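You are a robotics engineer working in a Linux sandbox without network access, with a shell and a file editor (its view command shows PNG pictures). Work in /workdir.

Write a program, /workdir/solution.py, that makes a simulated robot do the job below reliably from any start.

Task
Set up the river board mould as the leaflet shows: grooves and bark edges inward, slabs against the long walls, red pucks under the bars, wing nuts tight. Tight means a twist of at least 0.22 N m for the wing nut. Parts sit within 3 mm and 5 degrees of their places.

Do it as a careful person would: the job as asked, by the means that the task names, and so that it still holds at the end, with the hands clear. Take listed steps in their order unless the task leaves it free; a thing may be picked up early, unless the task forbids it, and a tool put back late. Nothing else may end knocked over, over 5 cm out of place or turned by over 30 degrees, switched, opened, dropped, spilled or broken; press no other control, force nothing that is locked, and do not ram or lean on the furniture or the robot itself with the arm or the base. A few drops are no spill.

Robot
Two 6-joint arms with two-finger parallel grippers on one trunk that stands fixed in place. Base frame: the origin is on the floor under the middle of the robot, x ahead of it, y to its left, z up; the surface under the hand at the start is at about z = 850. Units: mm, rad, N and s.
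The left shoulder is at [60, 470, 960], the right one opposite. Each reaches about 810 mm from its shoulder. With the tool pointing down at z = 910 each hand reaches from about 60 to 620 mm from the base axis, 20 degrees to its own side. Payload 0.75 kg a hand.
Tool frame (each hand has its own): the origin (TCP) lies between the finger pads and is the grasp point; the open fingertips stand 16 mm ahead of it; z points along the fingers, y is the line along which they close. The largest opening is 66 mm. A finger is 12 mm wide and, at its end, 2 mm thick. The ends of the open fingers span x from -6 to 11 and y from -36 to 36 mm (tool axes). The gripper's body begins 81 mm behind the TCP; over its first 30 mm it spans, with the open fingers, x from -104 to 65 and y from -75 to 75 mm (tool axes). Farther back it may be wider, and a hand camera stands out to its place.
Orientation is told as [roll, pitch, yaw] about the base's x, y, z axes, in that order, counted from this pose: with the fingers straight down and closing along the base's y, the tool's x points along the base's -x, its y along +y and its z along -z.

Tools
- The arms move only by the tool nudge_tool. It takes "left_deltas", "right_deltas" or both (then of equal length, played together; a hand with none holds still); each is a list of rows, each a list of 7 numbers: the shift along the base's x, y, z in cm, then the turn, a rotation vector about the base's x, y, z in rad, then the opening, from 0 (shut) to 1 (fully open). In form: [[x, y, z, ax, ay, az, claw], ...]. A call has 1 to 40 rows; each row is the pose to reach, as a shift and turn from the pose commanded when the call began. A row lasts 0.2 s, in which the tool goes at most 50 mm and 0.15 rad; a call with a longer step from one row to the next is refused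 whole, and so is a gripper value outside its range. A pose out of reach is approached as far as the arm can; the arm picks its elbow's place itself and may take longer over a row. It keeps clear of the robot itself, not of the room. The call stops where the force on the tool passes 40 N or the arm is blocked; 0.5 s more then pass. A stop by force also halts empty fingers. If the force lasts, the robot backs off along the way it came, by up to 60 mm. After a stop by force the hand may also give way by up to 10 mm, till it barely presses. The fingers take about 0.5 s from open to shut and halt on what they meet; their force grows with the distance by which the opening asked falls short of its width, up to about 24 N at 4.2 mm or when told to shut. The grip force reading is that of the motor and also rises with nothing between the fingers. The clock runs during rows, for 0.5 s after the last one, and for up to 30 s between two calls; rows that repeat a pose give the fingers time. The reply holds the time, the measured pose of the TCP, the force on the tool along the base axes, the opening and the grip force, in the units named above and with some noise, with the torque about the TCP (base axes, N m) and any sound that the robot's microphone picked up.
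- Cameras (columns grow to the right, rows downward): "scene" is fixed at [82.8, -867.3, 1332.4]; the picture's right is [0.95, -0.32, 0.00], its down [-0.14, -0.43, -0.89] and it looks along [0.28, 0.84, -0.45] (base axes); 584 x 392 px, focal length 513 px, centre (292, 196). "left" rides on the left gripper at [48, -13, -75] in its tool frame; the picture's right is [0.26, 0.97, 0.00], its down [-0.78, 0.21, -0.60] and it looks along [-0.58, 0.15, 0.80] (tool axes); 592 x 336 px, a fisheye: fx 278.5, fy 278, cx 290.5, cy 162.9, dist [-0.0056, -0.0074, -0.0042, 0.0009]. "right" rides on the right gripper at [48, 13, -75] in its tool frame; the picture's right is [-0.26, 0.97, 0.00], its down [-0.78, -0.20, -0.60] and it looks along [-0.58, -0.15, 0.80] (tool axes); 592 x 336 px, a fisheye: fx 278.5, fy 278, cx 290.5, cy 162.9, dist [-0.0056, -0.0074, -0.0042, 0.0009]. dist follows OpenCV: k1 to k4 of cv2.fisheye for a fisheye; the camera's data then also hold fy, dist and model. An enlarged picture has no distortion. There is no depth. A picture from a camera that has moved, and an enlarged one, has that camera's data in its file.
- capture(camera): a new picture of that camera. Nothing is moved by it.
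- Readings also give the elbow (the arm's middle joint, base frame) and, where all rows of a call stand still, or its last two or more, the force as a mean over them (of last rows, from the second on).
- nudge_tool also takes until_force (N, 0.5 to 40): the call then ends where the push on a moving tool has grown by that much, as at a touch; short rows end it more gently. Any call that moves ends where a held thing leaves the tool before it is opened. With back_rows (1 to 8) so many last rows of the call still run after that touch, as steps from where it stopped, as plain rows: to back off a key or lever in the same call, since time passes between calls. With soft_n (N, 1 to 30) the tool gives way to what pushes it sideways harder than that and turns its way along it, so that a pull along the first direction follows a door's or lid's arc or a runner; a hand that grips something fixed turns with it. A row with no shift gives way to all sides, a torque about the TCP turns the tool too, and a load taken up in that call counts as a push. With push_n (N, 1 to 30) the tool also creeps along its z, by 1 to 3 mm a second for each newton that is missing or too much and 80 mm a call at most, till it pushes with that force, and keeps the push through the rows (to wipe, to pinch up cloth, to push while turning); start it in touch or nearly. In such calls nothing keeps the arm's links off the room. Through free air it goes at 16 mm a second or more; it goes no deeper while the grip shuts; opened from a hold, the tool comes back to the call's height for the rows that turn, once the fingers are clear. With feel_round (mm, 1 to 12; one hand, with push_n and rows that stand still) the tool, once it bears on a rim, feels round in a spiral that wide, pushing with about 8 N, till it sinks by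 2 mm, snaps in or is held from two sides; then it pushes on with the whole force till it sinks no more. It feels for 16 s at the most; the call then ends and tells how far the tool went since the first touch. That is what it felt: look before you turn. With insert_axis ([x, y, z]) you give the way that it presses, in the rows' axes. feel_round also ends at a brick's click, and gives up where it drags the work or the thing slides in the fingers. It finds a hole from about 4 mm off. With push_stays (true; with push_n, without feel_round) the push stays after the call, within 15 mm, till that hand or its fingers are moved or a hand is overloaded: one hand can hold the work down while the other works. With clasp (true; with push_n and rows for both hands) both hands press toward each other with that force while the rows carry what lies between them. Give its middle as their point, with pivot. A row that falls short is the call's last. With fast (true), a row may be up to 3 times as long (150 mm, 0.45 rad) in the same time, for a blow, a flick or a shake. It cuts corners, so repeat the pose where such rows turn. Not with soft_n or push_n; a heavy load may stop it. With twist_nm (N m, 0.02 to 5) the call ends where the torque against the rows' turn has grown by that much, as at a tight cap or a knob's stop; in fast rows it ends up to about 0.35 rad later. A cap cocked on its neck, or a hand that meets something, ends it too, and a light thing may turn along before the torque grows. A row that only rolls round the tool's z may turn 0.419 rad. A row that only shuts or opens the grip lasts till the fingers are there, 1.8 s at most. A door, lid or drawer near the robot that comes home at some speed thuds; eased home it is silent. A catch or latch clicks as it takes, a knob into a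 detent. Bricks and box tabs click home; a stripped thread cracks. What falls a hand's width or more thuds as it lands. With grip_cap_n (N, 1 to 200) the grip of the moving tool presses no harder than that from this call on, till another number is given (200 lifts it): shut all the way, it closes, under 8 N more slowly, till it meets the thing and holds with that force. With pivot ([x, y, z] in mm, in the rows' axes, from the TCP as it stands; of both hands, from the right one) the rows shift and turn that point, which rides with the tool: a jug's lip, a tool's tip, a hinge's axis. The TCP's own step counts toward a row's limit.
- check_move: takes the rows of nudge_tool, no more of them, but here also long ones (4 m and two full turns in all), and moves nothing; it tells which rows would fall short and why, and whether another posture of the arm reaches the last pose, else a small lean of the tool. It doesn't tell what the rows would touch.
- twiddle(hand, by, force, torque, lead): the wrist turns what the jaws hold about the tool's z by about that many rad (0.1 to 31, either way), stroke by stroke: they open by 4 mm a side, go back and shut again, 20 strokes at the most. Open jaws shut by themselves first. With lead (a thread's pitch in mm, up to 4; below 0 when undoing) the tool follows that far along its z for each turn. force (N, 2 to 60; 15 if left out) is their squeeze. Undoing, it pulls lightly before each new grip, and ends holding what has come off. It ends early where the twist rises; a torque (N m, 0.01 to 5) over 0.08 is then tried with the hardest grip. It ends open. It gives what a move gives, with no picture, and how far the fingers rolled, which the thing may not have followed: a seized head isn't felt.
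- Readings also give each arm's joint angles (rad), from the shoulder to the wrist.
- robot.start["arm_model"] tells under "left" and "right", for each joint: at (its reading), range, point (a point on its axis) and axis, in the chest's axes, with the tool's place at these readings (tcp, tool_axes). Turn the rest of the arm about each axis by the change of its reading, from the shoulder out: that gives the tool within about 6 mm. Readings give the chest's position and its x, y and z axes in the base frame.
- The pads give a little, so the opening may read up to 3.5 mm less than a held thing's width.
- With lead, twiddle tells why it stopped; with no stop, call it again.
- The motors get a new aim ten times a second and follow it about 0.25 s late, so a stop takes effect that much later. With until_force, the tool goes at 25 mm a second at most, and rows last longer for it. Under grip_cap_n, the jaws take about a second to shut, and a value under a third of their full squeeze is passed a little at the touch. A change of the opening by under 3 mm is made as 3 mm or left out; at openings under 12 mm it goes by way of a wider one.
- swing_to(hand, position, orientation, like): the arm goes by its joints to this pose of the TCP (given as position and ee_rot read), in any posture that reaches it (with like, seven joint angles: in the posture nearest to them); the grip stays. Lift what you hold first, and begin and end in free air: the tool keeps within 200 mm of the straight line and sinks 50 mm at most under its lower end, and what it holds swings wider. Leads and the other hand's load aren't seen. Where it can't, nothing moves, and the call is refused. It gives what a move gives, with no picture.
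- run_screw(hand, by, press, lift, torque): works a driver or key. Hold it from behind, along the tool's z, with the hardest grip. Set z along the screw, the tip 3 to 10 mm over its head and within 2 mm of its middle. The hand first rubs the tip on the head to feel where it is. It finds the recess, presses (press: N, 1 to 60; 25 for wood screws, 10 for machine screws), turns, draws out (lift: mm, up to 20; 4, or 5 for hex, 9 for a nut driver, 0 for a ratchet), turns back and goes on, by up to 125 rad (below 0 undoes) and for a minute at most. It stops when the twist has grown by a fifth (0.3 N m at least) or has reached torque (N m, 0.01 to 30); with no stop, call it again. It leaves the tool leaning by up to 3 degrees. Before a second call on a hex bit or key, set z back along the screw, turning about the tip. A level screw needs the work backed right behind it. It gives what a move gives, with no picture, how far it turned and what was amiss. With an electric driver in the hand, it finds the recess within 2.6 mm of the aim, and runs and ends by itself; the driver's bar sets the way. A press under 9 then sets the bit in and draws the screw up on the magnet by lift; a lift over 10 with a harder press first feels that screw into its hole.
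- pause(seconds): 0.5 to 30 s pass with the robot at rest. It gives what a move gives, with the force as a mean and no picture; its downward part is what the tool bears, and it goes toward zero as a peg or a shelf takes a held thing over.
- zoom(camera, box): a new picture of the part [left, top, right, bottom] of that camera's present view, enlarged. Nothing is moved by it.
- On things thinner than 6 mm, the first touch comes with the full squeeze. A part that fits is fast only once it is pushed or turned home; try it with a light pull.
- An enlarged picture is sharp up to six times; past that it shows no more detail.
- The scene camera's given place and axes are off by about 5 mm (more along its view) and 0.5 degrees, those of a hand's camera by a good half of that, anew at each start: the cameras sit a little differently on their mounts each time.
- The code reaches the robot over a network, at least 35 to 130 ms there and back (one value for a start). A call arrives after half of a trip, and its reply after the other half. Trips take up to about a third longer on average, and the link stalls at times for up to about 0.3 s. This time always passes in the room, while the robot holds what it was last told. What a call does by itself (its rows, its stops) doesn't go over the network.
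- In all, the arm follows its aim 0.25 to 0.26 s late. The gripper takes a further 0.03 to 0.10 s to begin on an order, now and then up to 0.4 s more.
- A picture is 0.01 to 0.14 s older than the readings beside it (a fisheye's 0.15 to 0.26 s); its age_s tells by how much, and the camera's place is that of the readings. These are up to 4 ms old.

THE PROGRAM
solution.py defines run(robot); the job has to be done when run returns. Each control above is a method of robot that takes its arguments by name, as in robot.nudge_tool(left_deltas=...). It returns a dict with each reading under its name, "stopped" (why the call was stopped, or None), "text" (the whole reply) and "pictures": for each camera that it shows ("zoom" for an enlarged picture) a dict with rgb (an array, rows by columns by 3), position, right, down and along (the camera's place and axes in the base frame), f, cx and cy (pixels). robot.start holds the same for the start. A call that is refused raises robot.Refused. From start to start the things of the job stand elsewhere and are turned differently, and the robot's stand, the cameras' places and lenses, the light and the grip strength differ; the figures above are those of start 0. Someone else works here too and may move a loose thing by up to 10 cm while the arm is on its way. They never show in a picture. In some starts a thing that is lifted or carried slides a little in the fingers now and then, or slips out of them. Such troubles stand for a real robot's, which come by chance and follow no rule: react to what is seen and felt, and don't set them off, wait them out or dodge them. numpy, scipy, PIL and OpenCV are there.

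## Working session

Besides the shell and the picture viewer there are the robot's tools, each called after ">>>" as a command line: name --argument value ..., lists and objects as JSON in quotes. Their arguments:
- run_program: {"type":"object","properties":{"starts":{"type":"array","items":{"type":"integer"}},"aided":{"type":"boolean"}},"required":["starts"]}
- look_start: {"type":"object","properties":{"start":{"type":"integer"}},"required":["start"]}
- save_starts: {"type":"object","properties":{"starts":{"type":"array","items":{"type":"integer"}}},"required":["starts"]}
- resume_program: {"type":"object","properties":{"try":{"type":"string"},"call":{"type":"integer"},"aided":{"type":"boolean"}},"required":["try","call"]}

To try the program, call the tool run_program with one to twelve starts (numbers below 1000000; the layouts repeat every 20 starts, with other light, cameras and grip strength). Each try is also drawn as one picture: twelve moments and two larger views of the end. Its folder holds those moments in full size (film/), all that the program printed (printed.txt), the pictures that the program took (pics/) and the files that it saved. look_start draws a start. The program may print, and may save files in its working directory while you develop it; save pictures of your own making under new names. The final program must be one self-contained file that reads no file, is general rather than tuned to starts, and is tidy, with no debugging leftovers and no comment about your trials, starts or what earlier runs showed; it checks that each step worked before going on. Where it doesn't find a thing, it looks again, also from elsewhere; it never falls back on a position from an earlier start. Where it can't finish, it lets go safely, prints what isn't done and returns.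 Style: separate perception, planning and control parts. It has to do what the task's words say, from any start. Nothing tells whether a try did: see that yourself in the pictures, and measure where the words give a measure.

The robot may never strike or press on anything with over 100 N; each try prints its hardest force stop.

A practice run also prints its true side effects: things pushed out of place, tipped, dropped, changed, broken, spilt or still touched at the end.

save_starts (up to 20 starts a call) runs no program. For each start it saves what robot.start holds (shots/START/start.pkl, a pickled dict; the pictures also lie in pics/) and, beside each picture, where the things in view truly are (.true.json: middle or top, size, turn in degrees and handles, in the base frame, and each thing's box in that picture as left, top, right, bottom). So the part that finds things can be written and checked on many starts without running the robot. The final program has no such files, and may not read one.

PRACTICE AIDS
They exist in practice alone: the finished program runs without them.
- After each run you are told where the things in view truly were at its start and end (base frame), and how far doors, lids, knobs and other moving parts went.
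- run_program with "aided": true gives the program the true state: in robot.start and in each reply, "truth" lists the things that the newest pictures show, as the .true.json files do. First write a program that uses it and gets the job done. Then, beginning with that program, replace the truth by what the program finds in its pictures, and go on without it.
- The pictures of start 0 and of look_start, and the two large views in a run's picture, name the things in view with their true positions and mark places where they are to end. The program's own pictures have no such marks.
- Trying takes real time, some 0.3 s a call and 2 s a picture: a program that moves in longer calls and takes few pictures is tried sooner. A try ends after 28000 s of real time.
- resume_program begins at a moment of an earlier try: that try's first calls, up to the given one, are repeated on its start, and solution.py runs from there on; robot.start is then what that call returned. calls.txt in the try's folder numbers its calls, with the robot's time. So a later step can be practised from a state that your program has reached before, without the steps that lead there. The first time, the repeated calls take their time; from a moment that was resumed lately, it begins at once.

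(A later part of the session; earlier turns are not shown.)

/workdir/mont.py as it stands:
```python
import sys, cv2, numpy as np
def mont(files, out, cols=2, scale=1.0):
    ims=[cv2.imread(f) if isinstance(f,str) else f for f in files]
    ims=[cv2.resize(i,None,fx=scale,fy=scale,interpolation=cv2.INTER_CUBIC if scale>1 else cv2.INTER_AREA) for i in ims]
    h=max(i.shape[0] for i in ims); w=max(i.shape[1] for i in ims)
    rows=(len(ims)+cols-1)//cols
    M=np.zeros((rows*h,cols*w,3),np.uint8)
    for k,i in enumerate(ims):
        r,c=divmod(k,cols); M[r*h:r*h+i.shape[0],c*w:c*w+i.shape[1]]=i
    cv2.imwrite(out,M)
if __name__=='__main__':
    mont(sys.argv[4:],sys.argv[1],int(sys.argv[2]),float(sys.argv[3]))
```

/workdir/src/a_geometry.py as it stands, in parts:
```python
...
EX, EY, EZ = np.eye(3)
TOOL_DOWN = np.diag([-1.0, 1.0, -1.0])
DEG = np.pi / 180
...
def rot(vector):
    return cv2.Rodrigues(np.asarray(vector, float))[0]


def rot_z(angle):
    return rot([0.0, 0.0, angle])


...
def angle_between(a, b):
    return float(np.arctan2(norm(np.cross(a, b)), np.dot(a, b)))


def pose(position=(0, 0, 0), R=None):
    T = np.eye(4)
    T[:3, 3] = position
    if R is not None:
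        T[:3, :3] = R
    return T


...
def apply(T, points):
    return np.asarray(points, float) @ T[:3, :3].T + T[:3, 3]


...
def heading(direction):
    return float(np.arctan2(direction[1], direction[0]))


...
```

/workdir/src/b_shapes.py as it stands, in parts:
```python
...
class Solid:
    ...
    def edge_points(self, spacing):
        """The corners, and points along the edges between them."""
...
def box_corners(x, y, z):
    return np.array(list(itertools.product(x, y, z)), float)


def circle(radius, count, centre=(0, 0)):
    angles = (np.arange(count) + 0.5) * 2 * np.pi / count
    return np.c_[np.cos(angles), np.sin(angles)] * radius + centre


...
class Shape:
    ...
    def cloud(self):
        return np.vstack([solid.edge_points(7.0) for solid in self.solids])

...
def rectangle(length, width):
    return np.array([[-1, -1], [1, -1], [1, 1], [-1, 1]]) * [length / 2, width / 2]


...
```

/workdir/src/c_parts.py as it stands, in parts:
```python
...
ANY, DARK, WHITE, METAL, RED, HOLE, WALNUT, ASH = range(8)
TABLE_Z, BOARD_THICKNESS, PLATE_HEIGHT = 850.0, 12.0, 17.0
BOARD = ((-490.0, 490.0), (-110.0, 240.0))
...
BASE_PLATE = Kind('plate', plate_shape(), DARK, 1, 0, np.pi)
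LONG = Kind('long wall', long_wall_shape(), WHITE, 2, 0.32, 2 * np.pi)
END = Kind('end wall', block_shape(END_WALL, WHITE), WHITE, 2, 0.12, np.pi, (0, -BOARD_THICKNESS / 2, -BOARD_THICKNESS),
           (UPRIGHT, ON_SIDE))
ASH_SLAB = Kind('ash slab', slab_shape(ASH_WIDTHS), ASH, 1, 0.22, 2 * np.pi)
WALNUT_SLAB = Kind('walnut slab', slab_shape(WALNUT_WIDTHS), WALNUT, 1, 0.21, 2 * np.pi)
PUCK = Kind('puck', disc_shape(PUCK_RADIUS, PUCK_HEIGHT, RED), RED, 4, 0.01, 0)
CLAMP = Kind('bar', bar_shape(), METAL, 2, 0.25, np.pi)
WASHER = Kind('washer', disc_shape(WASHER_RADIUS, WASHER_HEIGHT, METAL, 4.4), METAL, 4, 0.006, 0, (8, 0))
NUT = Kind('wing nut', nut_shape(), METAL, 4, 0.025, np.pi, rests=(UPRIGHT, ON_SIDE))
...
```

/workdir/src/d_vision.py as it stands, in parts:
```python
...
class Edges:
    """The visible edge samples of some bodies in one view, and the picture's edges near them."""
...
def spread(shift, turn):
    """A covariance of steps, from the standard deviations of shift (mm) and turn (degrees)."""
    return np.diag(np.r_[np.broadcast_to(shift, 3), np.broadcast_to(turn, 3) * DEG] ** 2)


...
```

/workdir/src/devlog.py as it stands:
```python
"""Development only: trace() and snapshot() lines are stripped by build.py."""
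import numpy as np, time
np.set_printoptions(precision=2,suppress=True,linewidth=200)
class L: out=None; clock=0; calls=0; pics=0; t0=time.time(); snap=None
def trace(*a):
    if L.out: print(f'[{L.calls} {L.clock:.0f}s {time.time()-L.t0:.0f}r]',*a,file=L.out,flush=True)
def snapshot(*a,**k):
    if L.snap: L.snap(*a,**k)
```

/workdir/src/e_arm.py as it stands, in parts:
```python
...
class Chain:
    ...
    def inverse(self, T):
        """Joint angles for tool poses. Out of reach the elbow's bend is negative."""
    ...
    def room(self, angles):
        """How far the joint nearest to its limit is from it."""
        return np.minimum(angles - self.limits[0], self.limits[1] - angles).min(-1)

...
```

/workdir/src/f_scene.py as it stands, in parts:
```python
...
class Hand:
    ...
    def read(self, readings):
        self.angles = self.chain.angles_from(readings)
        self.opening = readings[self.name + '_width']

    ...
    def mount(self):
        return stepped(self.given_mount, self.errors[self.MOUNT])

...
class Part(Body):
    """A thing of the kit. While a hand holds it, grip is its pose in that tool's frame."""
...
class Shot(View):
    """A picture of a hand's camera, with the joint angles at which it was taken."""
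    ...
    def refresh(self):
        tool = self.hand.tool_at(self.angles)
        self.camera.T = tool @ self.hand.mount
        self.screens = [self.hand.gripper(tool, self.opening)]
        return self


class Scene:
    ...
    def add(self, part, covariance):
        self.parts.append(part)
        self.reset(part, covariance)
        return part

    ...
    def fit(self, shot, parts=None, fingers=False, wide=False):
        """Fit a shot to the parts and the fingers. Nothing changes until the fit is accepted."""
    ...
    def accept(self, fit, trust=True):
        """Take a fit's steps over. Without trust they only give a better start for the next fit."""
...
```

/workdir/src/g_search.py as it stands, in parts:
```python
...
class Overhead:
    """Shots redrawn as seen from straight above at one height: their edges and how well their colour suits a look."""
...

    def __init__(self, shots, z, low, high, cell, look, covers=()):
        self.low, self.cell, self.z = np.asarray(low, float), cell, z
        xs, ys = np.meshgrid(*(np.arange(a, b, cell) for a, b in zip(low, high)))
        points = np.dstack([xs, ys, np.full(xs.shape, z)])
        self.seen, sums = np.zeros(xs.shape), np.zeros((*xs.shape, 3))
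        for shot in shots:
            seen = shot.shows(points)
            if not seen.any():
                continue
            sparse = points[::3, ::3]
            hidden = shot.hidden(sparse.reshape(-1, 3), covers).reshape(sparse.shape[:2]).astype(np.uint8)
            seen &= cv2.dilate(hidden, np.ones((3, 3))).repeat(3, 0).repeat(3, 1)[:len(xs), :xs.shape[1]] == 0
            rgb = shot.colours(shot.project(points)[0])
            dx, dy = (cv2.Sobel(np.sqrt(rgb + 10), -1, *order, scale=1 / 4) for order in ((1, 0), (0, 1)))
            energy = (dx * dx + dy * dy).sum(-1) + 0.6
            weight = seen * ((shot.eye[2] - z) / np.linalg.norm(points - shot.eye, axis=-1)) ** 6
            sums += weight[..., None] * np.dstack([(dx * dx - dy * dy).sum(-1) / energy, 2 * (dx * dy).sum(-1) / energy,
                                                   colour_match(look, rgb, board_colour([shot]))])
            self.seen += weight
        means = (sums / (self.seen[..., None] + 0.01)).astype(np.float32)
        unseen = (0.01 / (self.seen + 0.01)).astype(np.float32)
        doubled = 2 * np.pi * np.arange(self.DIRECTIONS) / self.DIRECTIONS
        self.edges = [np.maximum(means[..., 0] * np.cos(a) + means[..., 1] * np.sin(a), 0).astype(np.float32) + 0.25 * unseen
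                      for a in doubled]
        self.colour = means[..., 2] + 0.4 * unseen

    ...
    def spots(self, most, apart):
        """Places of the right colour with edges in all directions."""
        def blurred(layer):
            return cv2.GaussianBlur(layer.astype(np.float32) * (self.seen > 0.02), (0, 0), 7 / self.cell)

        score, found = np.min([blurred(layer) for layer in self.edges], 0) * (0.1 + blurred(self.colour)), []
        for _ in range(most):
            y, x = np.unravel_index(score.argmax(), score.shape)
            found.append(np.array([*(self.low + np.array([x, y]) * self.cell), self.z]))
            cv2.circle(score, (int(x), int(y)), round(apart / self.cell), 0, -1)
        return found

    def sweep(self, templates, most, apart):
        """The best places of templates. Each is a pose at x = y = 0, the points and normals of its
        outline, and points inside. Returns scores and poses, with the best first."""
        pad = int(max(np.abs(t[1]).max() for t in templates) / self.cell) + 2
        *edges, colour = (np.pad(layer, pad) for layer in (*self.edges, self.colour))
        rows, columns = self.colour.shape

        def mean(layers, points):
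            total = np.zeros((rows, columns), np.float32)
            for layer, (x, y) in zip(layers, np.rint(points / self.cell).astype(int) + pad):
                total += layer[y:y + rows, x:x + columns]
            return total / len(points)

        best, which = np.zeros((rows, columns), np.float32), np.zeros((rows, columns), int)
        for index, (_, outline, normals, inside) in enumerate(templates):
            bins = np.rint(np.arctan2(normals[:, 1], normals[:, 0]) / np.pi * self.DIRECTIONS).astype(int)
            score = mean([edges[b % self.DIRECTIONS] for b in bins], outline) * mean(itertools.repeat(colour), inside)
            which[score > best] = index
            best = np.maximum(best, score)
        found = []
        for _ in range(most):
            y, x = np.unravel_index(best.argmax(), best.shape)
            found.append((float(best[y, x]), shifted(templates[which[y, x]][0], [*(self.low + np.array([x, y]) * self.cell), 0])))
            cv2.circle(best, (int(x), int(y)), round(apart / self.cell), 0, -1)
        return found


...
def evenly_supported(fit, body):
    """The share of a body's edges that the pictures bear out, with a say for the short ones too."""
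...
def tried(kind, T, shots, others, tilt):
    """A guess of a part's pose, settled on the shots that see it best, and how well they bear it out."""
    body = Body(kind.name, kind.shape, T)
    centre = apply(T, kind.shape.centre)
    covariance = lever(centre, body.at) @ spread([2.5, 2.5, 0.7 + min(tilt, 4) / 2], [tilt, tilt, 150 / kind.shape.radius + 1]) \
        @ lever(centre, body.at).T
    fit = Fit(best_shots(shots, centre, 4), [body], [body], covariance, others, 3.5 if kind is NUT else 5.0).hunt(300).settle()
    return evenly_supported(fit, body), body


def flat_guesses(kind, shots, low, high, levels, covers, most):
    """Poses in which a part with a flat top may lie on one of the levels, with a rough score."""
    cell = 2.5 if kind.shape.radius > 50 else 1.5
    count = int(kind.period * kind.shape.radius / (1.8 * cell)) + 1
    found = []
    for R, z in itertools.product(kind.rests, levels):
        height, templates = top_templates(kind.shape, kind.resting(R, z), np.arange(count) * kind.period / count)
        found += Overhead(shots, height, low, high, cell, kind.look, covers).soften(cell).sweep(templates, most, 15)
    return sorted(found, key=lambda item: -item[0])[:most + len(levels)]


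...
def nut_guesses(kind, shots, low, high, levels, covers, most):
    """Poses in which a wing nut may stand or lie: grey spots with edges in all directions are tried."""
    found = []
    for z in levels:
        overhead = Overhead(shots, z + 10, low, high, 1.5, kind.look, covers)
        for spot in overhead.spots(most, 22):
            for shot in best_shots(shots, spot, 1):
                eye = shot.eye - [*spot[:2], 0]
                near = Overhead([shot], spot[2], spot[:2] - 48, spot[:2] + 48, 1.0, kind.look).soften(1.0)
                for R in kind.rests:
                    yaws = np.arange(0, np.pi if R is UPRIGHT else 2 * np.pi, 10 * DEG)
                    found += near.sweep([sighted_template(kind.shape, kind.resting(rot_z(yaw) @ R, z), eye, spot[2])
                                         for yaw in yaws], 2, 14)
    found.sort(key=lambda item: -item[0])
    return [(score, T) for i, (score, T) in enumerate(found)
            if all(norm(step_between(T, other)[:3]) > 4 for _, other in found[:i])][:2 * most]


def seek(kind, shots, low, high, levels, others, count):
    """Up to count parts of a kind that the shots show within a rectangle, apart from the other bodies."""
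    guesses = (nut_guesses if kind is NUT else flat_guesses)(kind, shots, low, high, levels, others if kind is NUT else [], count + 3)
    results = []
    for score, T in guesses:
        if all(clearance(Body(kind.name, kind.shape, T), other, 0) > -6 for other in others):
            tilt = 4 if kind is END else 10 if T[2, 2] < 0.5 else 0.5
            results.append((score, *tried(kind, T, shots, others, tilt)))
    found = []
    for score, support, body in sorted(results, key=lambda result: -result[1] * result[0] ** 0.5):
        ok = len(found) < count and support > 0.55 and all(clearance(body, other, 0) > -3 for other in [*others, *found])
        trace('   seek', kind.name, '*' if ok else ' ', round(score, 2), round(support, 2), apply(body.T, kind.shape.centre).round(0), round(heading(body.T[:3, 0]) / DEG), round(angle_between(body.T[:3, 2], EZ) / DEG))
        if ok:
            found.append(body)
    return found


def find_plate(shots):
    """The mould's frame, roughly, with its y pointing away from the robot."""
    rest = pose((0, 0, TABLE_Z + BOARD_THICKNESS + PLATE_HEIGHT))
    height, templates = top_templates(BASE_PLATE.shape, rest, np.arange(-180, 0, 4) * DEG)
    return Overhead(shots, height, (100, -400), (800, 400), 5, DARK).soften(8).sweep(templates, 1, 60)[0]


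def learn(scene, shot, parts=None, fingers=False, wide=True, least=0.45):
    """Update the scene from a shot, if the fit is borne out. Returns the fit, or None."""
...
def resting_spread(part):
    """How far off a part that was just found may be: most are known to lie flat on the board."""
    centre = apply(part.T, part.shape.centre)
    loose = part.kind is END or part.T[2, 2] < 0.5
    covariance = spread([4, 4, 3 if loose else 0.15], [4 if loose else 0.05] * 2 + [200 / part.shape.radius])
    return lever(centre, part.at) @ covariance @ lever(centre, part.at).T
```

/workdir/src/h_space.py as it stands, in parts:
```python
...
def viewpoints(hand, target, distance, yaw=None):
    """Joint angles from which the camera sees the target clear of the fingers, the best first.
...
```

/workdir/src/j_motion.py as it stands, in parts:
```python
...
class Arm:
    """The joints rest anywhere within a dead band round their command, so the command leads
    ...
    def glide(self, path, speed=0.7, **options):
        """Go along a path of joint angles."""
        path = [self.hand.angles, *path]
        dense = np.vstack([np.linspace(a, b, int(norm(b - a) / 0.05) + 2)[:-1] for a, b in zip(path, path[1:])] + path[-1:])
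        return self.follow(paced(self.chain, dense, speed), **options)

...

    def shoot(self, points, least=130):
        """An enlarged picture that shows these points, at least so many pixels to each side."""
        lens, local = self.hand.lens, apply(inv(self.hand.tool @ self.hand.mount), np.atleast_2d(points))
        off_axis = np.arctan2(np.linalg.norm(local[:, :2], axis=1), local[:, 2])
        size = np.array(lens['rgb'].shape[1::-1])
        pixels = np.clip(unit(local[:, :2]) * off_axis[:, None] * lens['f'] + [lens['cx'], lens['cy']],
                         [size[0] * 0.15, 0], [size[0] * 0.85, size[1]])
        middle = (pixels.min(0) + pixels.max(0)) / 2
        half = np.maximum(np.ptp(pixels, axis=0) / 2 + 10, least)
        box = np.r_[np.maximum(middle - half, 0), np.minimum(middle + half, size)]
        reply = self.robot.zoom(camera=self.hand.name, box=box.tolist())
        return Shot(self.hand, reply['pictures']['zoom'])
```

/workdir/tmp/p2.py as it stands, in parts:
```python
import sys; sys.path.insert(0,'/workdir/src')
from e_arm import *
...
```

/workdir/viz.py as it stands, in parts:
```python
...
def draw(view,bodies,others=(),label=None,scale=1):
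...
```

View /workdir/tmp/a.png

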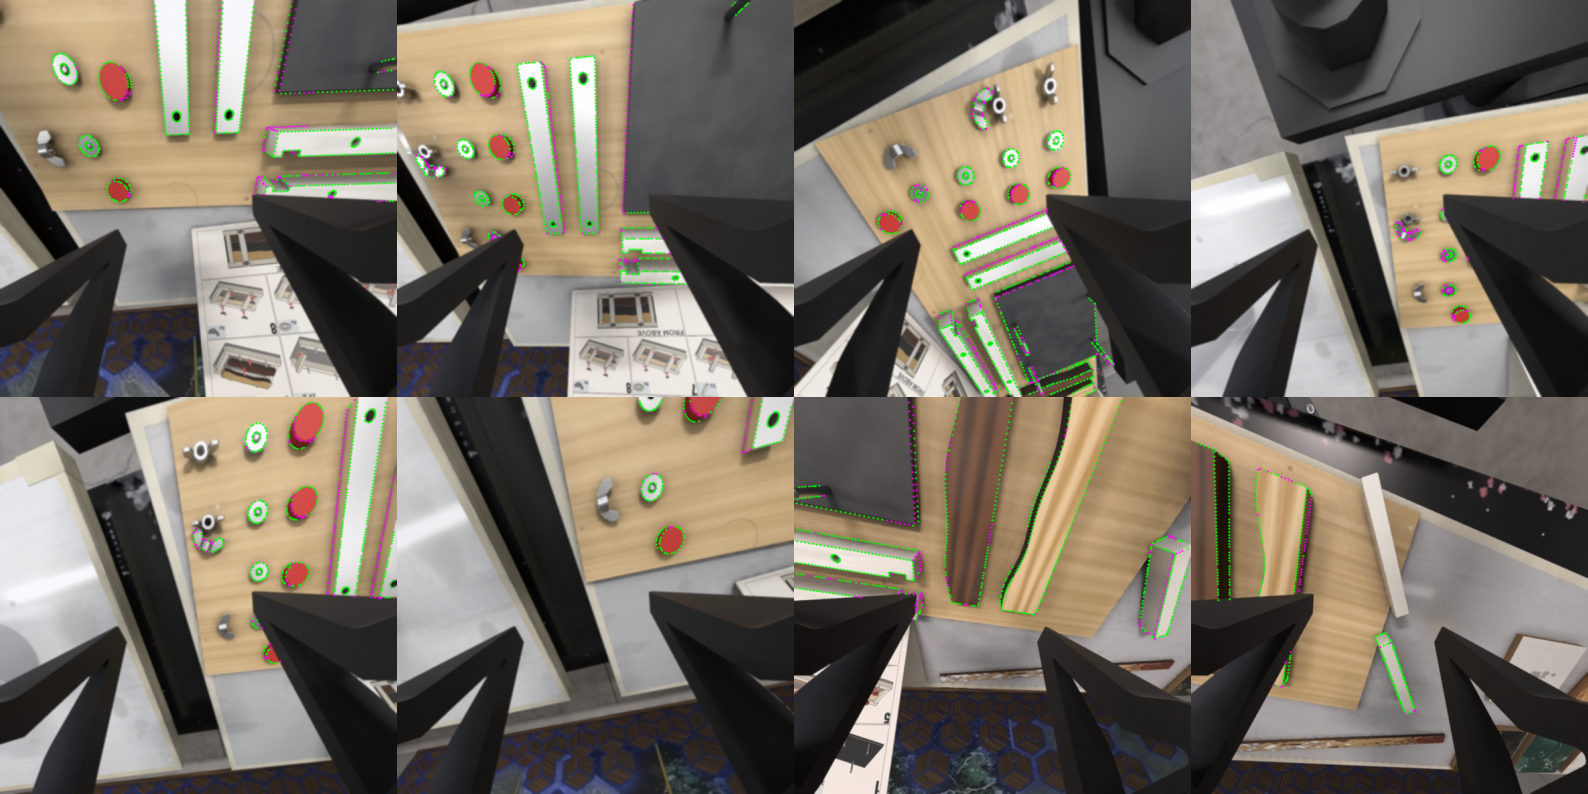

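```bash
cd /workdir; python3 - <<'E'
s=open('src/g_search.py').read()
s=s.replace('''    def __init__(self, shots, z, low, high, cell, look, covers=()):
        self.low, self.cell, self.z = np.asarray(low, float), cell, z
        xs, ys = np.meshgrid(*(np.arange(a, b, cell) for a, b in zip(low, high)))
''','''    def __init__(self, shots, z, region, margin, cell, look, covers=()):
        self.low, self.cell, self.z = region[:, :2].min(0) - margin, cell, z
        xs, ys = np.meshgrid(*(np.arange(a, b, cell) for a, b in zip(self.low, region.max(0)[:2] + margin)))
        outline = cv2.convexHull(np.rint((region[:, :2] - self.low) / cell).astype(np.int32))
        self.within = cv2.fillConvexPoly(np.zeros(xs.shape, np.float32), outline, 1)
''')
s=s.replace("score, found = np.min([blurred(layer) for layer in self.edges], 0) * (0.1 + blurred(self.colour)), []","score = np.min([blurred(layer) for layer in self.edges], 0) * (0.1 + blurred(self.colour)) * self.within\n        found = []")
s=s.replace("""            best = np.maximum(best, score)
        found = []""","""            best = np.maximum(best, score)
        best *= self.within
        found = []""")
s=s.replace("low, high, levels","region, levels")
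s=s.replace("Overhead(shots, height, low, high, cell, kind.look, covers)","Overhead(shots, height, region, kind.shape.radius * 0.6, cell, kind.look, covers)")
s=s.replace("Overhead(shots, z + 10, low, high, 1.5,","Overhead(shots, z + 10, region, 20, 1.5,")
s=s.replace("Overhead([shot], spot[2], spot[:2] - 48, spot[:2] + 48, 1.0,","Overhead([shot], spot[2], circle(24, 8, spot[:2]), 25, 1.0,")
s=s.replace("Overhead(shots, height, (100, -400), (800, 400), 5, DARK)","Overhead(shots, height, rectangle(400, 440) + [420, 0], 170, 5, DARK)")
s=s.replace("within a rectangle","within a region")
s=s.replace('''    return evenly_supported(fit, body), body
''','''    if tilt < 1:
        body.T = pose([*body.at[:2], T[2, 3]], rot_z(heading(body.T[:3, 0])))
    return evenly_supported(fit, body), body
''')
open('src/g_search.py','w').write(s)
s=open('src/b_shapes.py').read()
s=s.replace("return np.vstack([solid.edge_points(7.0) for solid in self.solids])","return np.vstack([points for solid in self.solids for points in (solid.edge_points(7.0), solid.centre)])")
open('src/b_shapes.py','w').write(s)
s=open('src/j_motion.py').read()
s=s.replace('''    def shoot(self, points''','''    def shoot_wide(self):
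        return Shot(self.hand, self.robot.zoom(camera=self.hand.name, box=[100, 0, 492, 220])['pictures']['zoom'])

    def shoot(self, points''')
open('src/j_motion.py','w').write(s)
E
cat > src/k_survey.py <<'E'
from j_motion import *
# ======================================================================================
# Control 2: the first look round
# ======================================================================================

FIRST_LOOKS = [(400, -40, 0), (400, -20, 80), (470, -120, 0), (400, 60, 30), (330, -100, -30)]
BOARD_LOOKS = {'right': [(130, 190, 300, 45), (300, 140, 300, 0), (420, 150, 260, 0), (430, 10, 260, 0), (400, 30, 280, -70),
                         (270, -20, 320, 0)],
               'left': [(0, 0, 320, 0), (-20, 20, 300, -80), (-60, 190, 300, -50), (-270, 170, 320, 0), (-240, 0, 320, 0),
                        (-350, 60, 320, -80), (-460, -20, 320, 0), (-480, 170, 320, 0), (-600, 60, 320, 0), (-560, 80, 320, 75)]}
SEARCH_ORDER = [LONG, CLAMP, WALNUT_SLAB, ASH_SLAB, PUCK, END, WASHER, NUT]


class Survey:
    def __init__(self, scene, arms):
        self.scene, self.arms, self.shots = scene, arms, []
        self.plate = None

    def look(self, arm, target, distance, yaw):
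        arm.glide(viewpoints(arm.hand, target, distance, yaw * DEG)[:1], hold=2)
        self.shots.append(arm.shoot_wide())
        learn(self.scene, self.shots[-1], [], fingers=True)

    def refreshed(self):
        return [shot.refresh() for shot in self.shots]

    def settle_on_plate(self, shots):
        for shot in shots:
            if len(Edges(shot.refresh(), [self.plate])) > 120:
                self.scene.accept(self.scene.fit(shot, wide=True), trust=False)
                learn(self.scene, shot)

    def run(self):
        left, right = self.arms
        left.park()
        for count, (x, y, yaw) in enumerate(FIRST_LOOKS, 1):
            self.look(right, np.array([x, y, TABLE_Z + 20]), 320, yaw)
            if count >= 3:
                score, T = find_plate(self.refreshed())
                trace('plate', score, T[:3, 3], heading(T[:3, 0]) / DEG)
                if score > 0.5:
                    break
        self.plate = self.scene.add(Part(BASE_PLATE, T), spread([25, 25, 0.02], [0.02, 0.02, 5]))
        self.settle_on_plate(self.shots)
        for arm in (right, left):
            for x, y, distance, yaw in BOARD_LOOKS[arm.hand.name]:
                self.look(arm, apply(self.plate.T, (x, y, -10)), distance, yaw)
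                self.settle_on_plate(self.shots[-1:])
            arm.park()
        self.find_parts()

    def find_parts(self):
        board = self.plate.at[2] - PLATE_HEIGHT
        for kind in SEARCH_ORDER:
            xs, ys = ((-720, 490), (-110, 260)) if kind is END else BOARD
            region = apply(self.plate.T, box_corners(xs, ys, (0,)))
            for body in seek(kind, self.refreshed(), region, [board + h for h in kind.heights], list(self.scene.parts), kind.count):
                part = Part(kind, body.T)
                self.scene.add(part, resting_spread(part))
            if kind in (ASH_SLAB, WASHER):
                for shot in self.shots:
                    learn(self.scene, shot)
E
cat >> src/j_motion.py <<'E'

    def park(self):
        self.glide([self.chain.inverse(pose(self.chain.shoulder * [1, 1.02, 1] + [200, 0, 140], TOOL_DOWN))])
E
cat > harness.py <<'E'
"""Development harness: logging, call counting, checkpoints."""
import sys,os,time,pickle,copyreg,io,glob
sys.path[:0]=['/workdir','/workdir/src']
import devlog; from devlog import L,trace
import c_parts, numpy as np, cv2
KINDS={k.name:k for k in vars(c_parts).values() if isinstance(k,c_parts.Kind)}
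class Bot:
    def __init__(s,robot):
        s.r=robot; s.start=robot.start; s.Refused=robot.Refused; s.last=robot.start
        L.out=open('log.txt','w'); L.t0=time.time(); L.snap=snap; os.makedirs('snap',exist_ok=True)
    def __getattr__(s,name):
        f=getattr(s.r,name)
        def call(**k):
            r=f(**k); L.calls+=1; L.clock=r.get('clock',L.clock); s.last=r
            if name=='zoom': L.pics+=1
            if r.get('stopped'): trace('STOPPED',name,r['stopped'])
            t=r.get('text','')
            for w in ('sound','heard','thud','click','crack'):
                if w in t: trace('SOUND',[l for l in t.split('\n') if w in l][0][:200]); break
            return r
        return call
class P(pickle.Pickler):
    def persistent_id(s,o):
        if isinstance(o,Bot): return 'bot'
        if isinstance(o,c_parts.Kind) and o.name in KINDS: return 'kind:'+o.name
        for k in KINDS.values():
            if o is k.shape: return 'shape:'+k.name
    def reducer_override(s,o):
        if isinstance(o,np.ndarray) and o.ndim==3 and o.shape[0]>300 and o.dtype==np.float32:
            return (unpack,(cv2.imencode('.png',np.clip(o*256,0,65535).astype(np.uint16))[1].tobytes(),))
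        return NotImplemented
def unpack(b): return cv2.imdecode(np.frombuffer(b,np.uint8),-1).astype(np.float32)/256
def save(name,obj):
    with open(f'{name}.ck','wb') as f: P(f).dump((L.calls,obj))
    trace('CHECKPOINT',name,'call',L.calls)
def load(path,bot=None):
    class U(pickle.Unpickler):
        def persistent_load(s,p):
            if p=='bot': return bot
            a,b=p.split(':'); return KINDS[b] if a=='kind' else KINDS[b].shape
    L.calls,obj=U(open(path,'rb')).load(); return obj
def snap(shot,bodies,label='',others=()):
    from viz import draw
    im=draw(shot,list(bodies),list(others),label=f'{L.calls} {label}')
    cv2.imwrite(f'snap/{L.calls:04d}_{label.replace(" ","_")}.jpg',im,[cv2.IMWRITE_JPEG_QUALITY,90])
E
cat > solution.py <<'E'
import sys; sys.path.insert(0,'/workdir')
from harness import *
from k_survey import *
def run(robot):
    robot=Bot(robot)
    scene=Scene(robot.start); arms=[Arm(robot,scene,h) for h in scene.hands]
    sv=Survey(scene,arms); sv.run(); save('survey',sv)
    for p in scene.parts: trace(p.name,apply(p.T,p.shape.centre),round(heading(p.T[:3,0])/DEG,1),round(angle_between(p.T[:3,2],EZ)/DEG,1))
    a=arms[1]; shots=[]
    for X,Y in ((455,-60),(455,25),(455,150)):
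        t=apply(sv.plate.T,(X,Y,-8))
        for yaw in (0,-90,70):
            a.glide(viewpoints(a.hand,t,170,yaw*DEG)[:1],hold=2); shots.append(a.shoot(t,110)); 
    a.park(); a=arms[0]; leaf=[]
    for yaw in (0,-30,30):
      for X in (-90,):
        R=rot_z(heading(sv.plate.T[:3,1])+yaw*DEG)@rot(-EY*25*DEG)@TOOL_DOWN@rot_z(np.pi*0)
        t=apply(sv.plate.T,(X,330,90))
        R=rot_z(heading(sv.plate.T[:3,1])+yaw*DEG)@rot(-EY*80*DEG)@TOOL_DOWN
        T=pose((0,0,0),R); sight=R@a.hand.mount[:3,2]; T[:3,3]=t-sight*230-R@a.hand.mount[:3,3]
        q=a.chain.inverse(T); trace('leaf',T[:3,3],q,a.chain.room(q))
        if a.chain.room(q)>0.02:
            a.glide([q],hold=2); leaf.append(a.shoot(t,150)); leaf.append(a.shoot(t,55))
    save('close',(sv,shots,leaf))
E
(for i in 1 2 3 4 5 6; do sleep 20; top -bn1 | head -12 | tail -6; done > tmp/top.txt 2>&1 &)
```

```text
(no output)
```

>>> run_program --starts '[0]'

```text
start 0: the program crashed; ended at 79 s after 41 calls; force stops 0; side effects: none; picture: runs/011_start0/film.png
truly, at the start (base frame, mm): long mould wall middle [527.0, 10.0, 882.0], turned -96.0 degrees; end wall middle [379.0, 487.0, 882.0], turned -62.0 degrees; clamp bar middle [390.0, -199.0, 870.0], turned -96.0 degrees; long mould wall middle [586.0, 4.0, 882.0], turned 84.0 degrees; end wall middle [566.0, 546.0, 876.0], turned -59.0 degrees; clamp bar middle [384.0, -259.0, 870.0], turned -96.0 degrees; walnut slab middle [455.0, 250.0, 874.0], turned 174.0 degrees; ash slab middle [465.0, 341.0, 874.0], turned 174.0 degrees; pressure puck middle [283.0, -309.0, 869.0], turned -96.0 degrees; wide washer middle [278.0, -361.0, 871.0], turned -96.0 degrees; pressure puck middle [353.0, -316.0, 869.0], turned -96.0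 degrees; wide washer middle [347.0, -368.0, 871.0], turned -96.0 degrees; pressure puck middle [433.0, -328.0, 869.0], turned 84.0 degrees; wide washer middle [417.0, -375.0, 871.0], turned -96.0 degrees; pressure puck middle [546.0, -366.0, 869.0], turned -24.0 degrees; wide washer middle [487.0, -383.0, 871.0], turned -96.0 degrees
truly, at the end (base frame, mm): long mould wall middle [527.0, 10.0, 882.0], turned -96.0 degrees; end wall middle [379.0, 487.0, 882.0], turned -62.0 degrees; clamp bar middle [390.0, -199.0, 870.0], turned -96.0 degrees; long mould wall middle [586.0, 4.0, 882.0], turned 84.0 degrees; end wall middle [566.0, 546.0, 876.0], turned -59.0 degrees; clamp bar middle [384.0, -259.0, 870.0], turned -96.0 degrees; walnut slab middle [455.0, 250.0, 874.0], turned 174.0 degrees; ash slab middle [465.0, 341.0, 874.0], turned 174.0 degrees; pressure puck middle [283.0, -309.0, 869.0], turned -96.0 degrees; wide washer middle [278.0, -361.0, 871.0], turned -96.0 degrees; pressure puck middle [353.0, -316.0, 869.0], turned -96.0 degrees; wide washer middle [347.0, -368.0, 871.0], turned -96.0 degrees; pressure puck middle [433.0, -328.0, 869.0], turned 84.0 degrees; wide washer middle [417.0, -375.0, 871.0], turned -96.0 degrees; pressure puck middle [546.0, -366.0, 869.0], turned -24.0 degrees; wide washer middle [487.0, -383.0, 871.0], turned -96.0 degrees
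Traceback (most recent call last):
  File "solution.py", line 7, in run
    sv=Survey(scene,arms); sv.run(); save('survey',sv)
                           ~~~~~~^^
  File "/workdir/src/k_survey.py", line 50, in run
    self.find_parts()
    ~~~~~~~~~~~~~~~^^
  File "/workdir/src/k_survey.py", line 62, in find_parts
    learn(self.scene, shot)
    ~~~~~^^^^^^^^^^^^^^^^^^
  File "/workdir/src/g_search.py", line 232, in learn
    fit = scene.fit(shot, parts, fingers, wide)
  File "/workdir/src/f_scene.py", line 196, in fit
    return (fit.hunt() if wide else fit).settle()
            ~~~~~~~~^^
  File "/workdir/src/d_vision.py", line 228, in hunt
    self._sample()
    ~~~~~~~~~~~~^^
  File "/workdir/src/d_vision.py", line 213, in _sample
    self.edges = [e for e in (Edges(v, self.bodies, self.others, self.gap) for v in self.views) if len(e)]
                             ^^^^^^^^^^^^^^^^^^^^^^^^^^^^^^^^^^^^^^^^^^^^^^^^^^^^^^^^^^^^^^^^^^
  File "/workdir/src/d_vision.py", line 213, in <genexpr>
    self.edges = [e for e in (Edges(v, self.bodies, self.others, self.gap) for v in self.views) if len(e)]
                              ~~~~~^^^^^^^^^^^^^^^^^^^^^^^^^^^^^^^^^^^^^^^
  File "/workdir/src/d_vision.py", line 109, in __init__
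    rows = np.vstack(rows)
ValueError: need at least one array to concatenate
```

>>> run_program --starts '[0]'

```text
start 0: the program ran to its end; ended at 164 s after 66 calls; force stops 1, the hardest at 42 N; side effects: none; picture: runs/012_start0/film.png
truly, at the start (base frame, mm): long mould wall middle [527.0, 10.0, 882.0], turned -96.0 degrees; end wall middle [379.0, 487.0, 882.0], turned -62.0 degrees; clamp bar middle [390.0, -199.0, 870.0], turned -96.0 degrees; long mould wall middle [586.0, 4.0, 882.0], turned 84.0 degrees; end wall middle [566.0, 546.0, 876.0], turned -59.0 degrees; clamp bar middle [384.0, -259.0, 870.0], turned -96.0 degrees; walnut slab middle [455.0, 250.0, 874.0], turned 174.0 degrees; ash slab middle [465.0, 341.0, 874.0], turned 174.0 degrees; pressure puck middle [283.0, -309.0, 869.0], turned -96.0 degrees; wide washer middle [278.0, -361.0, 871.0], turned -96.0 degrees; pressure puck middle [353.0, -316.0, 869.0], turned -96.0 degrees; wide washer middle [347.0, -368.0, 871.0], turned -96.0 degrees; pressure puck middle [433.0, -328.0, 869.0], turned 84.0 degrees; wide washer middle [417.0, -375.0, 871.0], turned -96.0 degrees; pressure puck middle [546.0, -366.0, 869.0], turned -24.0 degrees; wide washer middle [487.0, -383.0, 871.0], turned -96.0 degrees
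truly, at the end (base frame, mm): long mould wall middle [500.0, 6.0, 882.0], turned -94.0 degrees; end wall middle [379.0, 487.0, 882.0], turned -62.0 degrees; clamp bar middle [390.0, -199.0, 870.0], turned -96.0 degrees; long mould wall middle [587.0, 4.0, 882.0], turned 84.0 degrees; end wall middle [566.0, 546.0, 876.0], turned -59.0 degrees; clamp bar middle [384.0, -259.0, 870.0], turned -96.0 degrees; walnut slab middle [455.0, 250.0, 874.0], turned 174.0 degrees; ash slab middle [465.0, 341.0, 874.0], turned 174.0 degrees; pressure puck middle [283.0, -309.0, 869.0], turned -96.0 degrees; wide washer middle [278.0, -361.0, 871.0], turned -96.0 degrees; pressure puck middle [353.0, -316.0, 869.0], turned -96.0 degrees; wide washer middle [347.0, -368.0, 871.0], turned -96.0 degrees; pressure puck middle [433.0, -328.0, 869.0], turned 84.0 degrees; wide washer middle [417.0, -376.0, 871.0], turned -96.0 degrees; pressure puck middle [546.0, -366.0, 869.0], turned -24.0 degrees; wide washer middle [487.0, -383.0, 871.0], turned -96.0 degrees
```

```bash
cd /workdir; free -m | head -2; grep -v "learn\|seek [lbwap][oaeus][nrlhc][ g nk]" runs/012_start0/log.txt | cut -c1-170 | tail -75; rm tmp/a.png; python3 mont.py tmp/a.png 5 0.52 $(ls runs/012_start0/pics/*zoom.png | tail -15)
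```

```text
               total        used        free      shared  buff/cache   available
Mem:            3984         344        3411          13         448        3639
[7 16s 9r] plate 0.86553555727005 [385.  45. 879.] -96.0
[41 80s 69r]    seek end wall * 0.91 0.76 [374. 487. 880.] 27 1
[41 80s 69r]    seek end wall   0.9 0.75 [374. 487. 878.] 27 1
[41 80s 69r]    seek end wall * 0.85 0.77 [562. 546. 872.] 30 6
[41 80s 69r]    seek end wall   0.78 0.74 [374. 487. 878.] 27 1
[41 80s 69r]    seek end wall   0.83 0.55 [559. 544. 875.] 30 6
[41 80s 69r]    seek end wall   0.75 0.57 [582.   8. 883.] 86 5
[41 80s 69r]    seek end wall   0.74 0.36 [523.  15. 883.] 84 1
[41 80s 71r]    seek washer * 0.9 0.98 [ 270. -361.  871.] -4 0
[41 80s 71r]    seek washer * 0.79 0.92 [ 339. -368.  871.] 5 0
[41 80s 71r]    seek washer * 0.76 0.87 [ 409. -376.  871.] 7 0
[41 80s 71r]    seek washer * 0.66 0.69 [ 479. -383.  871.] 0 0
[41 80s 71r]    seek washer   0.66 0.48 [ 268. -363.  863.] 0 0
[41 80s 71r]    seek washer   0.56 0.51 [ 339. -371.  863.] 0 0
[41 80s 71r]    seek washer   0.56 0.46 [ 410. -378.  863.] 0 0
[41 80s 71r]    seek washer   0.55 0.4 [ 480. -385.  863.] 0 0
[41 80s 79r]    seek wing nut * 0.71 0.61 [ 333. -431.  872.] 84 0
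[41 80s 79r]    seek wing nut * 0.78 0.57 [ 263. -424.  872.] 84 0
[41 80s 79r]    seek wing nut * 0.59 0.59 [ 355. -438.  870.] -125 90
[41 80s 79r]    seek wing nut   0.61 0.5 [ 477. -436.  871.] 180 88
[41 80s 79r]    seek wing nut   0.51 0.36 [ 338. -438.  870.] 130 91
[41 80s 79r]    seek wing nut   0.43 0.26 [ 474. -442.  872.] 149 0
[41 80s 79r]    seek wing nut   0.37 0.23 [ 478. -386.  872.] 10 0
[41 80s 79r]    seek wing nut   0.48 0.19 [ 358. -446.  872.] 65 0
[41 80s 79r]    seek wing nut   0.43 0.2 [ 406. -377.  872.] 131 0
[41 80s 79r]    seek wing nut   0.3 0.24 [ 490. -432.  872.] 39 0
[41 80s 79r]    seek wing nut   0.45 0.19 [ 267. -360.  872.] 21 0
[41 80s 79r]    seek wing nut   0.37 0.19 [ 338. -372.  872.] 151 0
[41 80s 79r]    seek wing nut   0.28 0.18 [ 268. -413.  872.] 99 0
[41 80s 79r]    seek wing nut   0.28 0.17 [ 268. -447.  870.] 110 97
[41 80s 79r] CHECKPOINT survey call 41
[41 80s 79r] plate [371.4   25.55 908.  ] -96.1 0.0
[41 80s 79r] long wall [520.41   9.62 882.06] -96.1 0.0
[41 80s 79r] long wall [580.14   3.18 882.03] 83.9 0.0
[41 80s 79r] bar [ 382.45 -199.02  870.  ] 174.0 0.0
[41 80s 79r] bar [ 376.07 -258.76  869.99] 174.0 0.0
[41 80s 79r] walnut slab [450.49 249.93 874.48] 174.1 0.0
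[41 80s 79r] ash slab [460.19 340.77 874.4 ] 174.1 0.0
[41 80s 79r] puck [ 538.45 -367.05  869.01] 0.1 0.0
[41 80s 79r] puck [ 425.28 -328.55  869.02] -2.8 0.0
[41 80s 79r] puck [ 275.1  -308.47  869.01] -0.0 0.0
[41 80s 79r] puck [ 344.93 -315.88  869.04] 0.0 0.0
[41 80s 79r] end wall [375.38 487.95 881.31] 27.9 1.6
[41 80s 79r] end wall [562.93 546.83 874.9 ] 30.2 6.9
[41 80s 79r] washer [ 269.5  -361.43  871.02] -3.3 0.0
[41 80s 79r] washer [ 339.24 -368.7   870.99] -1.9 0.0
[41 80s 79r] washer [ 408.98 -375.83  870.99] 6.9 0.0
[41 80s 79r] washer [ 479.15 -383.13  871.  ] 0.0 0.0
[41 80s 79r] wing nut [ 332.66 -431.28  872.25] 83.6 0.0
[41 80s 79r] wing nut [ 263.09 -423.84  872.25] 83.6 0.0
[41 80s 79r] wing nut [ 354.71 -438.08  869.89] -125.5 90.4
[60 155s 119r] leaf [583.57  69.04 904.48] [-0.86 -0.54  1.18  1.98  0.82 -2.3 ] 0.3911475176378111
[63 162s 127r] leaf [594.82 133.27 904.48] [-0.53 -0.71  1.53 -2.98  0.65  3.03] 0.021110054841582127
[64 164s 131r] STOPPED nudge_tool stopped in row 8 (left hand): the force on the tool passed its limit at 42 N (the readings are from after the stop); the commanded pose 
[66 164s 133r] leaf [605.95   7.78 904.48] [-0.98  0.03 -0.33  1.4   1.39 -1.57] -0.6046880345984096
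[66 164s 134r] CHECKPOINT close call 66
```

View /workdir/tmp/a.png

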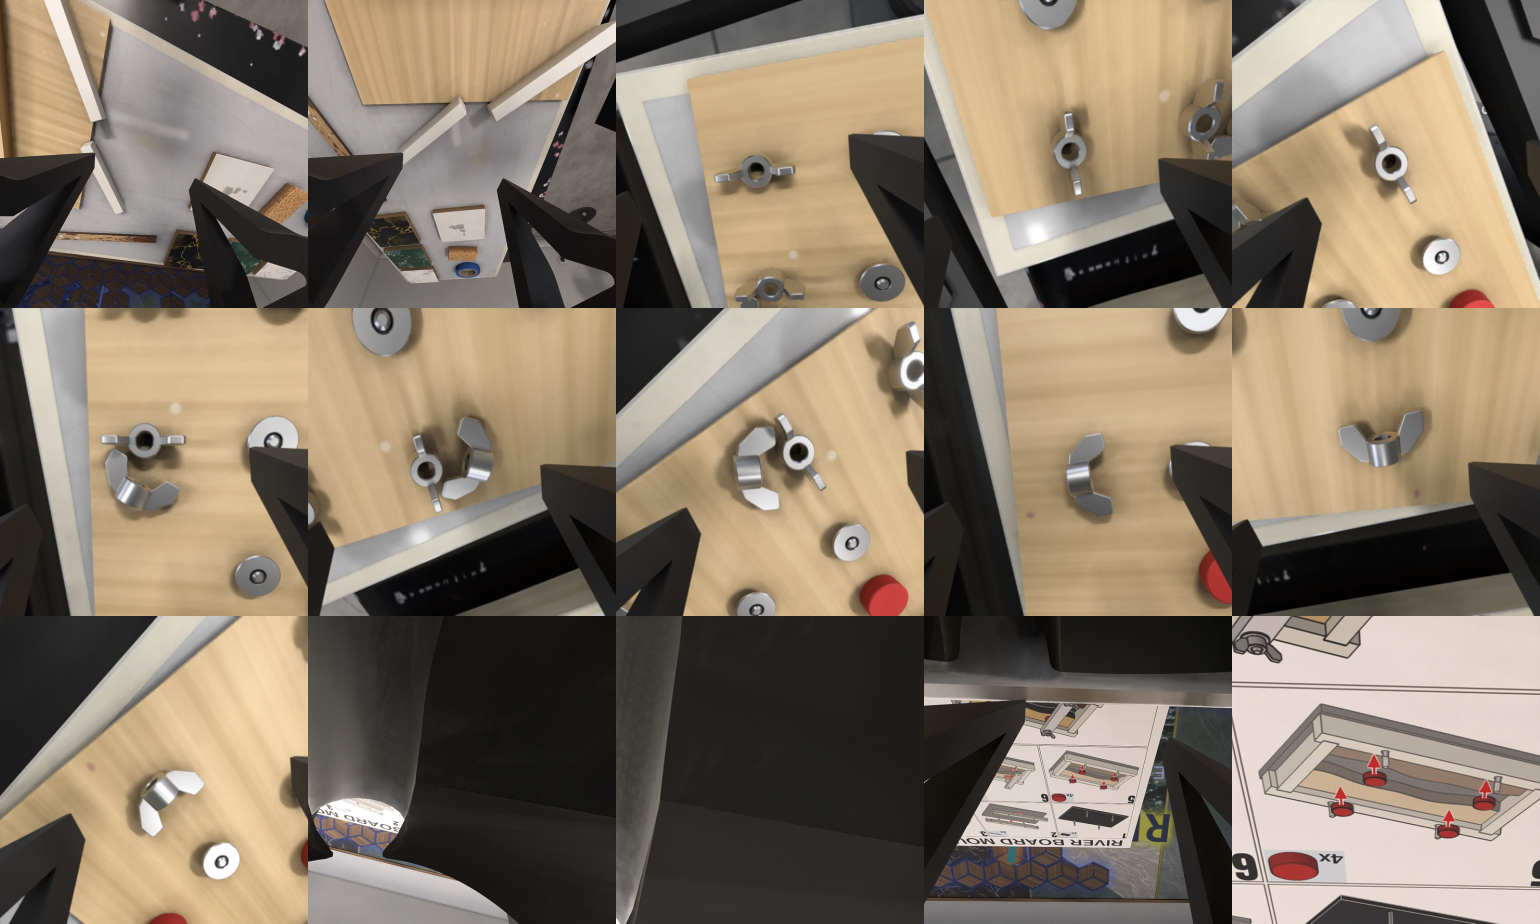

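```bash
cd /workdir; rm tmp/a.png; f=$(ls runs/012_start0/pics/*zoom.png | tail -1); python3 - <<E
import cv2
im=cv2.imread("$f")[140:460,30:580]
im=cv2.resize(im,None,fx=2.8,fy=2.8,interpolation=cv2.INTER_CUBIC)[::-1,::-1].copy()
cv2.imwrite('tmp/a.png',im); print(im.shape)
E
```

```text
(896, 1540, 3)
```

View /workdir/tmp/a.png

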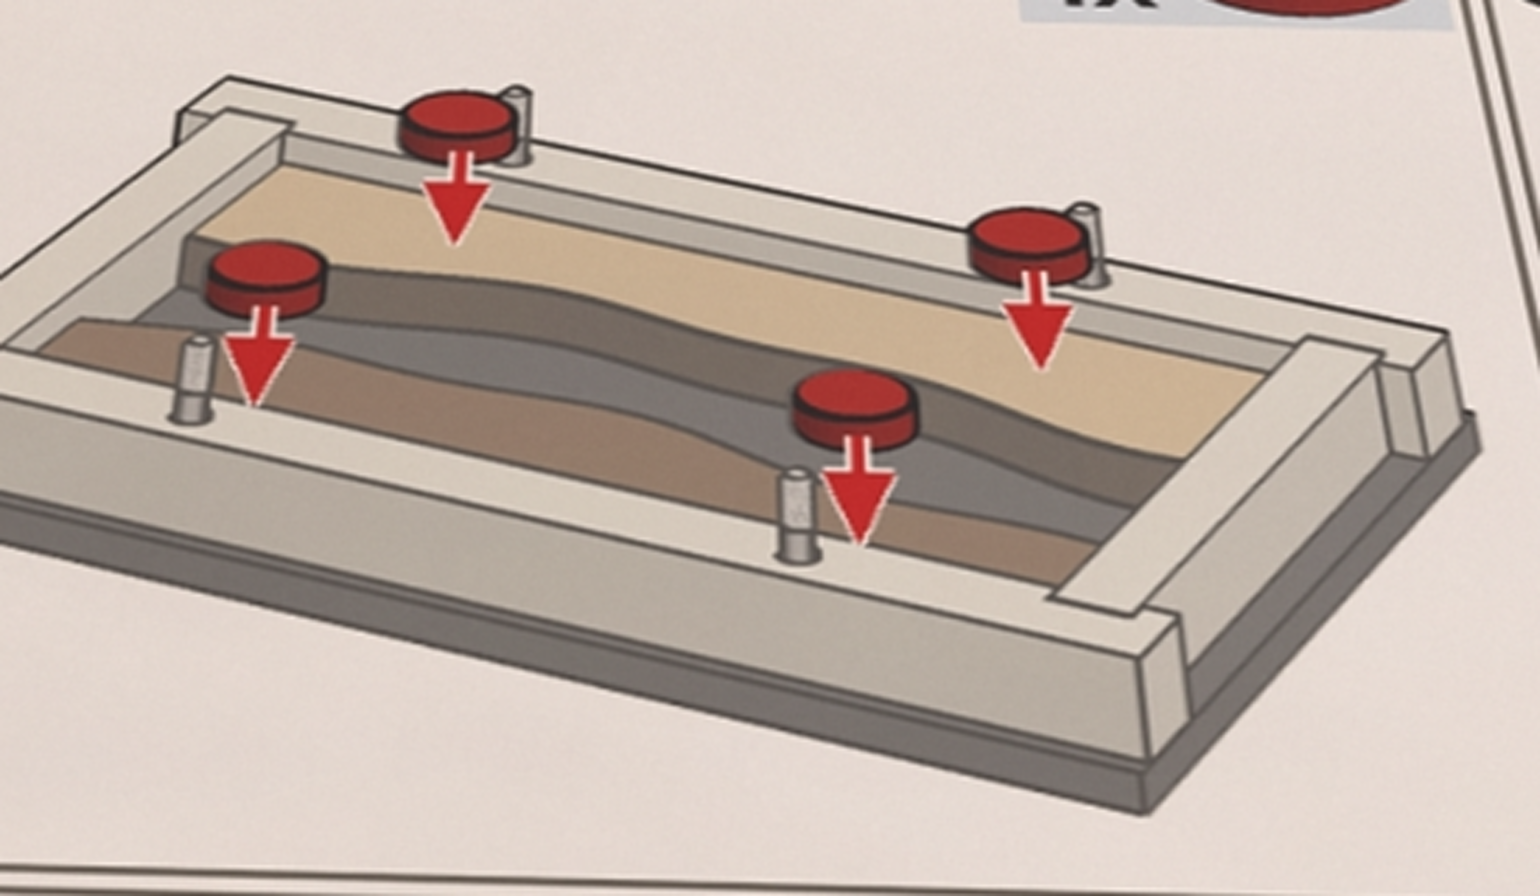

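```bash
cd /workdir; python3 - <<'E'
import numpy as np
from scipy.optimize import least_squares
D=[((-170,100,40),(229,77)),((-170,75,40),(181,111)),((170,100,40),(1447,331)),((170,75,40),(1413,369)),((170,75,0),(1427,458)),((170,-100,40),(1138,657)),((170,-75,40),(1176,617)),((170,-100,0),(1149,760)),
((-80,87.5,40),(513,158)),((80,87.5,40),(1092,280)),((-80,-87.5,40),(191,416)),((80,-87.5,40),(798,555)),((140,81,40),(1308,337)),((160,81,40),(1385,353)),((140,-81,40),(1048,597)),((160,-81,40),(1133,614)),((170,-105,-15),(1146,815))]
tops=[((-80,87.5),(517,92)),((80,87.5),(1083,208)),((-80,-87.5),(199,341)),((80,-87.5),(795,473))]
pk=[(-1,1,(459,114)),(1,1,(1027,232)),(-1,-1,(267,264)),(1,-1,(854,394))]
def pr(P,X): v=np.r_[P,1].reshape(3,4)@np.r_[X,1]; return v[:2]/v[2]
def res(p):
    P=p[:11]; r=[pr(P,X)-u for X,u in D]+[pr(P,(*X,p[11]))-u for X,u in tops]+[pr(P,(a*p[12],b*(p[13] if b>0 else p[15]),p[14]))-u for a,b,u in pk]
    return np.concatenate(r)
p0=np.r_[3.7,1.7,0,650,0.8,-1.5,-2.3,440,0,0,0,74,80,53,80,53]
s=least_squares(res,p0,x_scale='jac'); print(s.x[11:],np.round(res(s.x),1))
print(np.sqrt(np.diag(np.linalg.inv(s.jac.T@s.jac)))[11:])
P=s.x[:11]
for name,u,z in [('ash L far',(280,164),25),('ash L bark',(188,237),25),('waln L bark',(80,320),25)]:
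    print(name,least_squares(lambda x:pr(P,(*x,z))-u,[0,0]).x)
for (a,b,_),u in zip(pk,[(454,246),(1041,371),(253,408),(860,546)]):
    print('tip',least_squares(lambda x:pr(P,(a*80,*x))-u,[0,0]).x)
E
```

```text
[74.13334674 79.97108227 53.32486295 85.96261872 53.592019  ] [-1.5  0.1  1.2 -0.6  1.7  0.3 -0.4  0.3  2.1  1.6 -0.1  1.4  3.7 -2.6
  0.3  2.4  1.4  0.4 -1.3 -0.9 -0.5  0.5  0.8 -0.4 -1.6 -1.  -2.2 -0.9
  0.5  0.5 -3.9  1.7 -1.  -2.8 -0.3 -0.3  0.1  0.3 -0.  -0.5  1.1  0.4
  0.3  0.6  0.7  0.6 -0.5  0.5 -0.5 -1.6]
[0.40532922 0.17235818 0.4925382  0.64465465 0.52228936]
ash L far [-139.66627723   73.42096091]
ash L bark [-138.74045848   22.10351484]
waln L bark [-138.46733809  -34.22116936]
tip [54.1655362  20.03974192]
tip [53.47055352 21.1036377 ]
tip [-53.36266034  20.00936492]
tip [-54.12927139  20.25899351]
```

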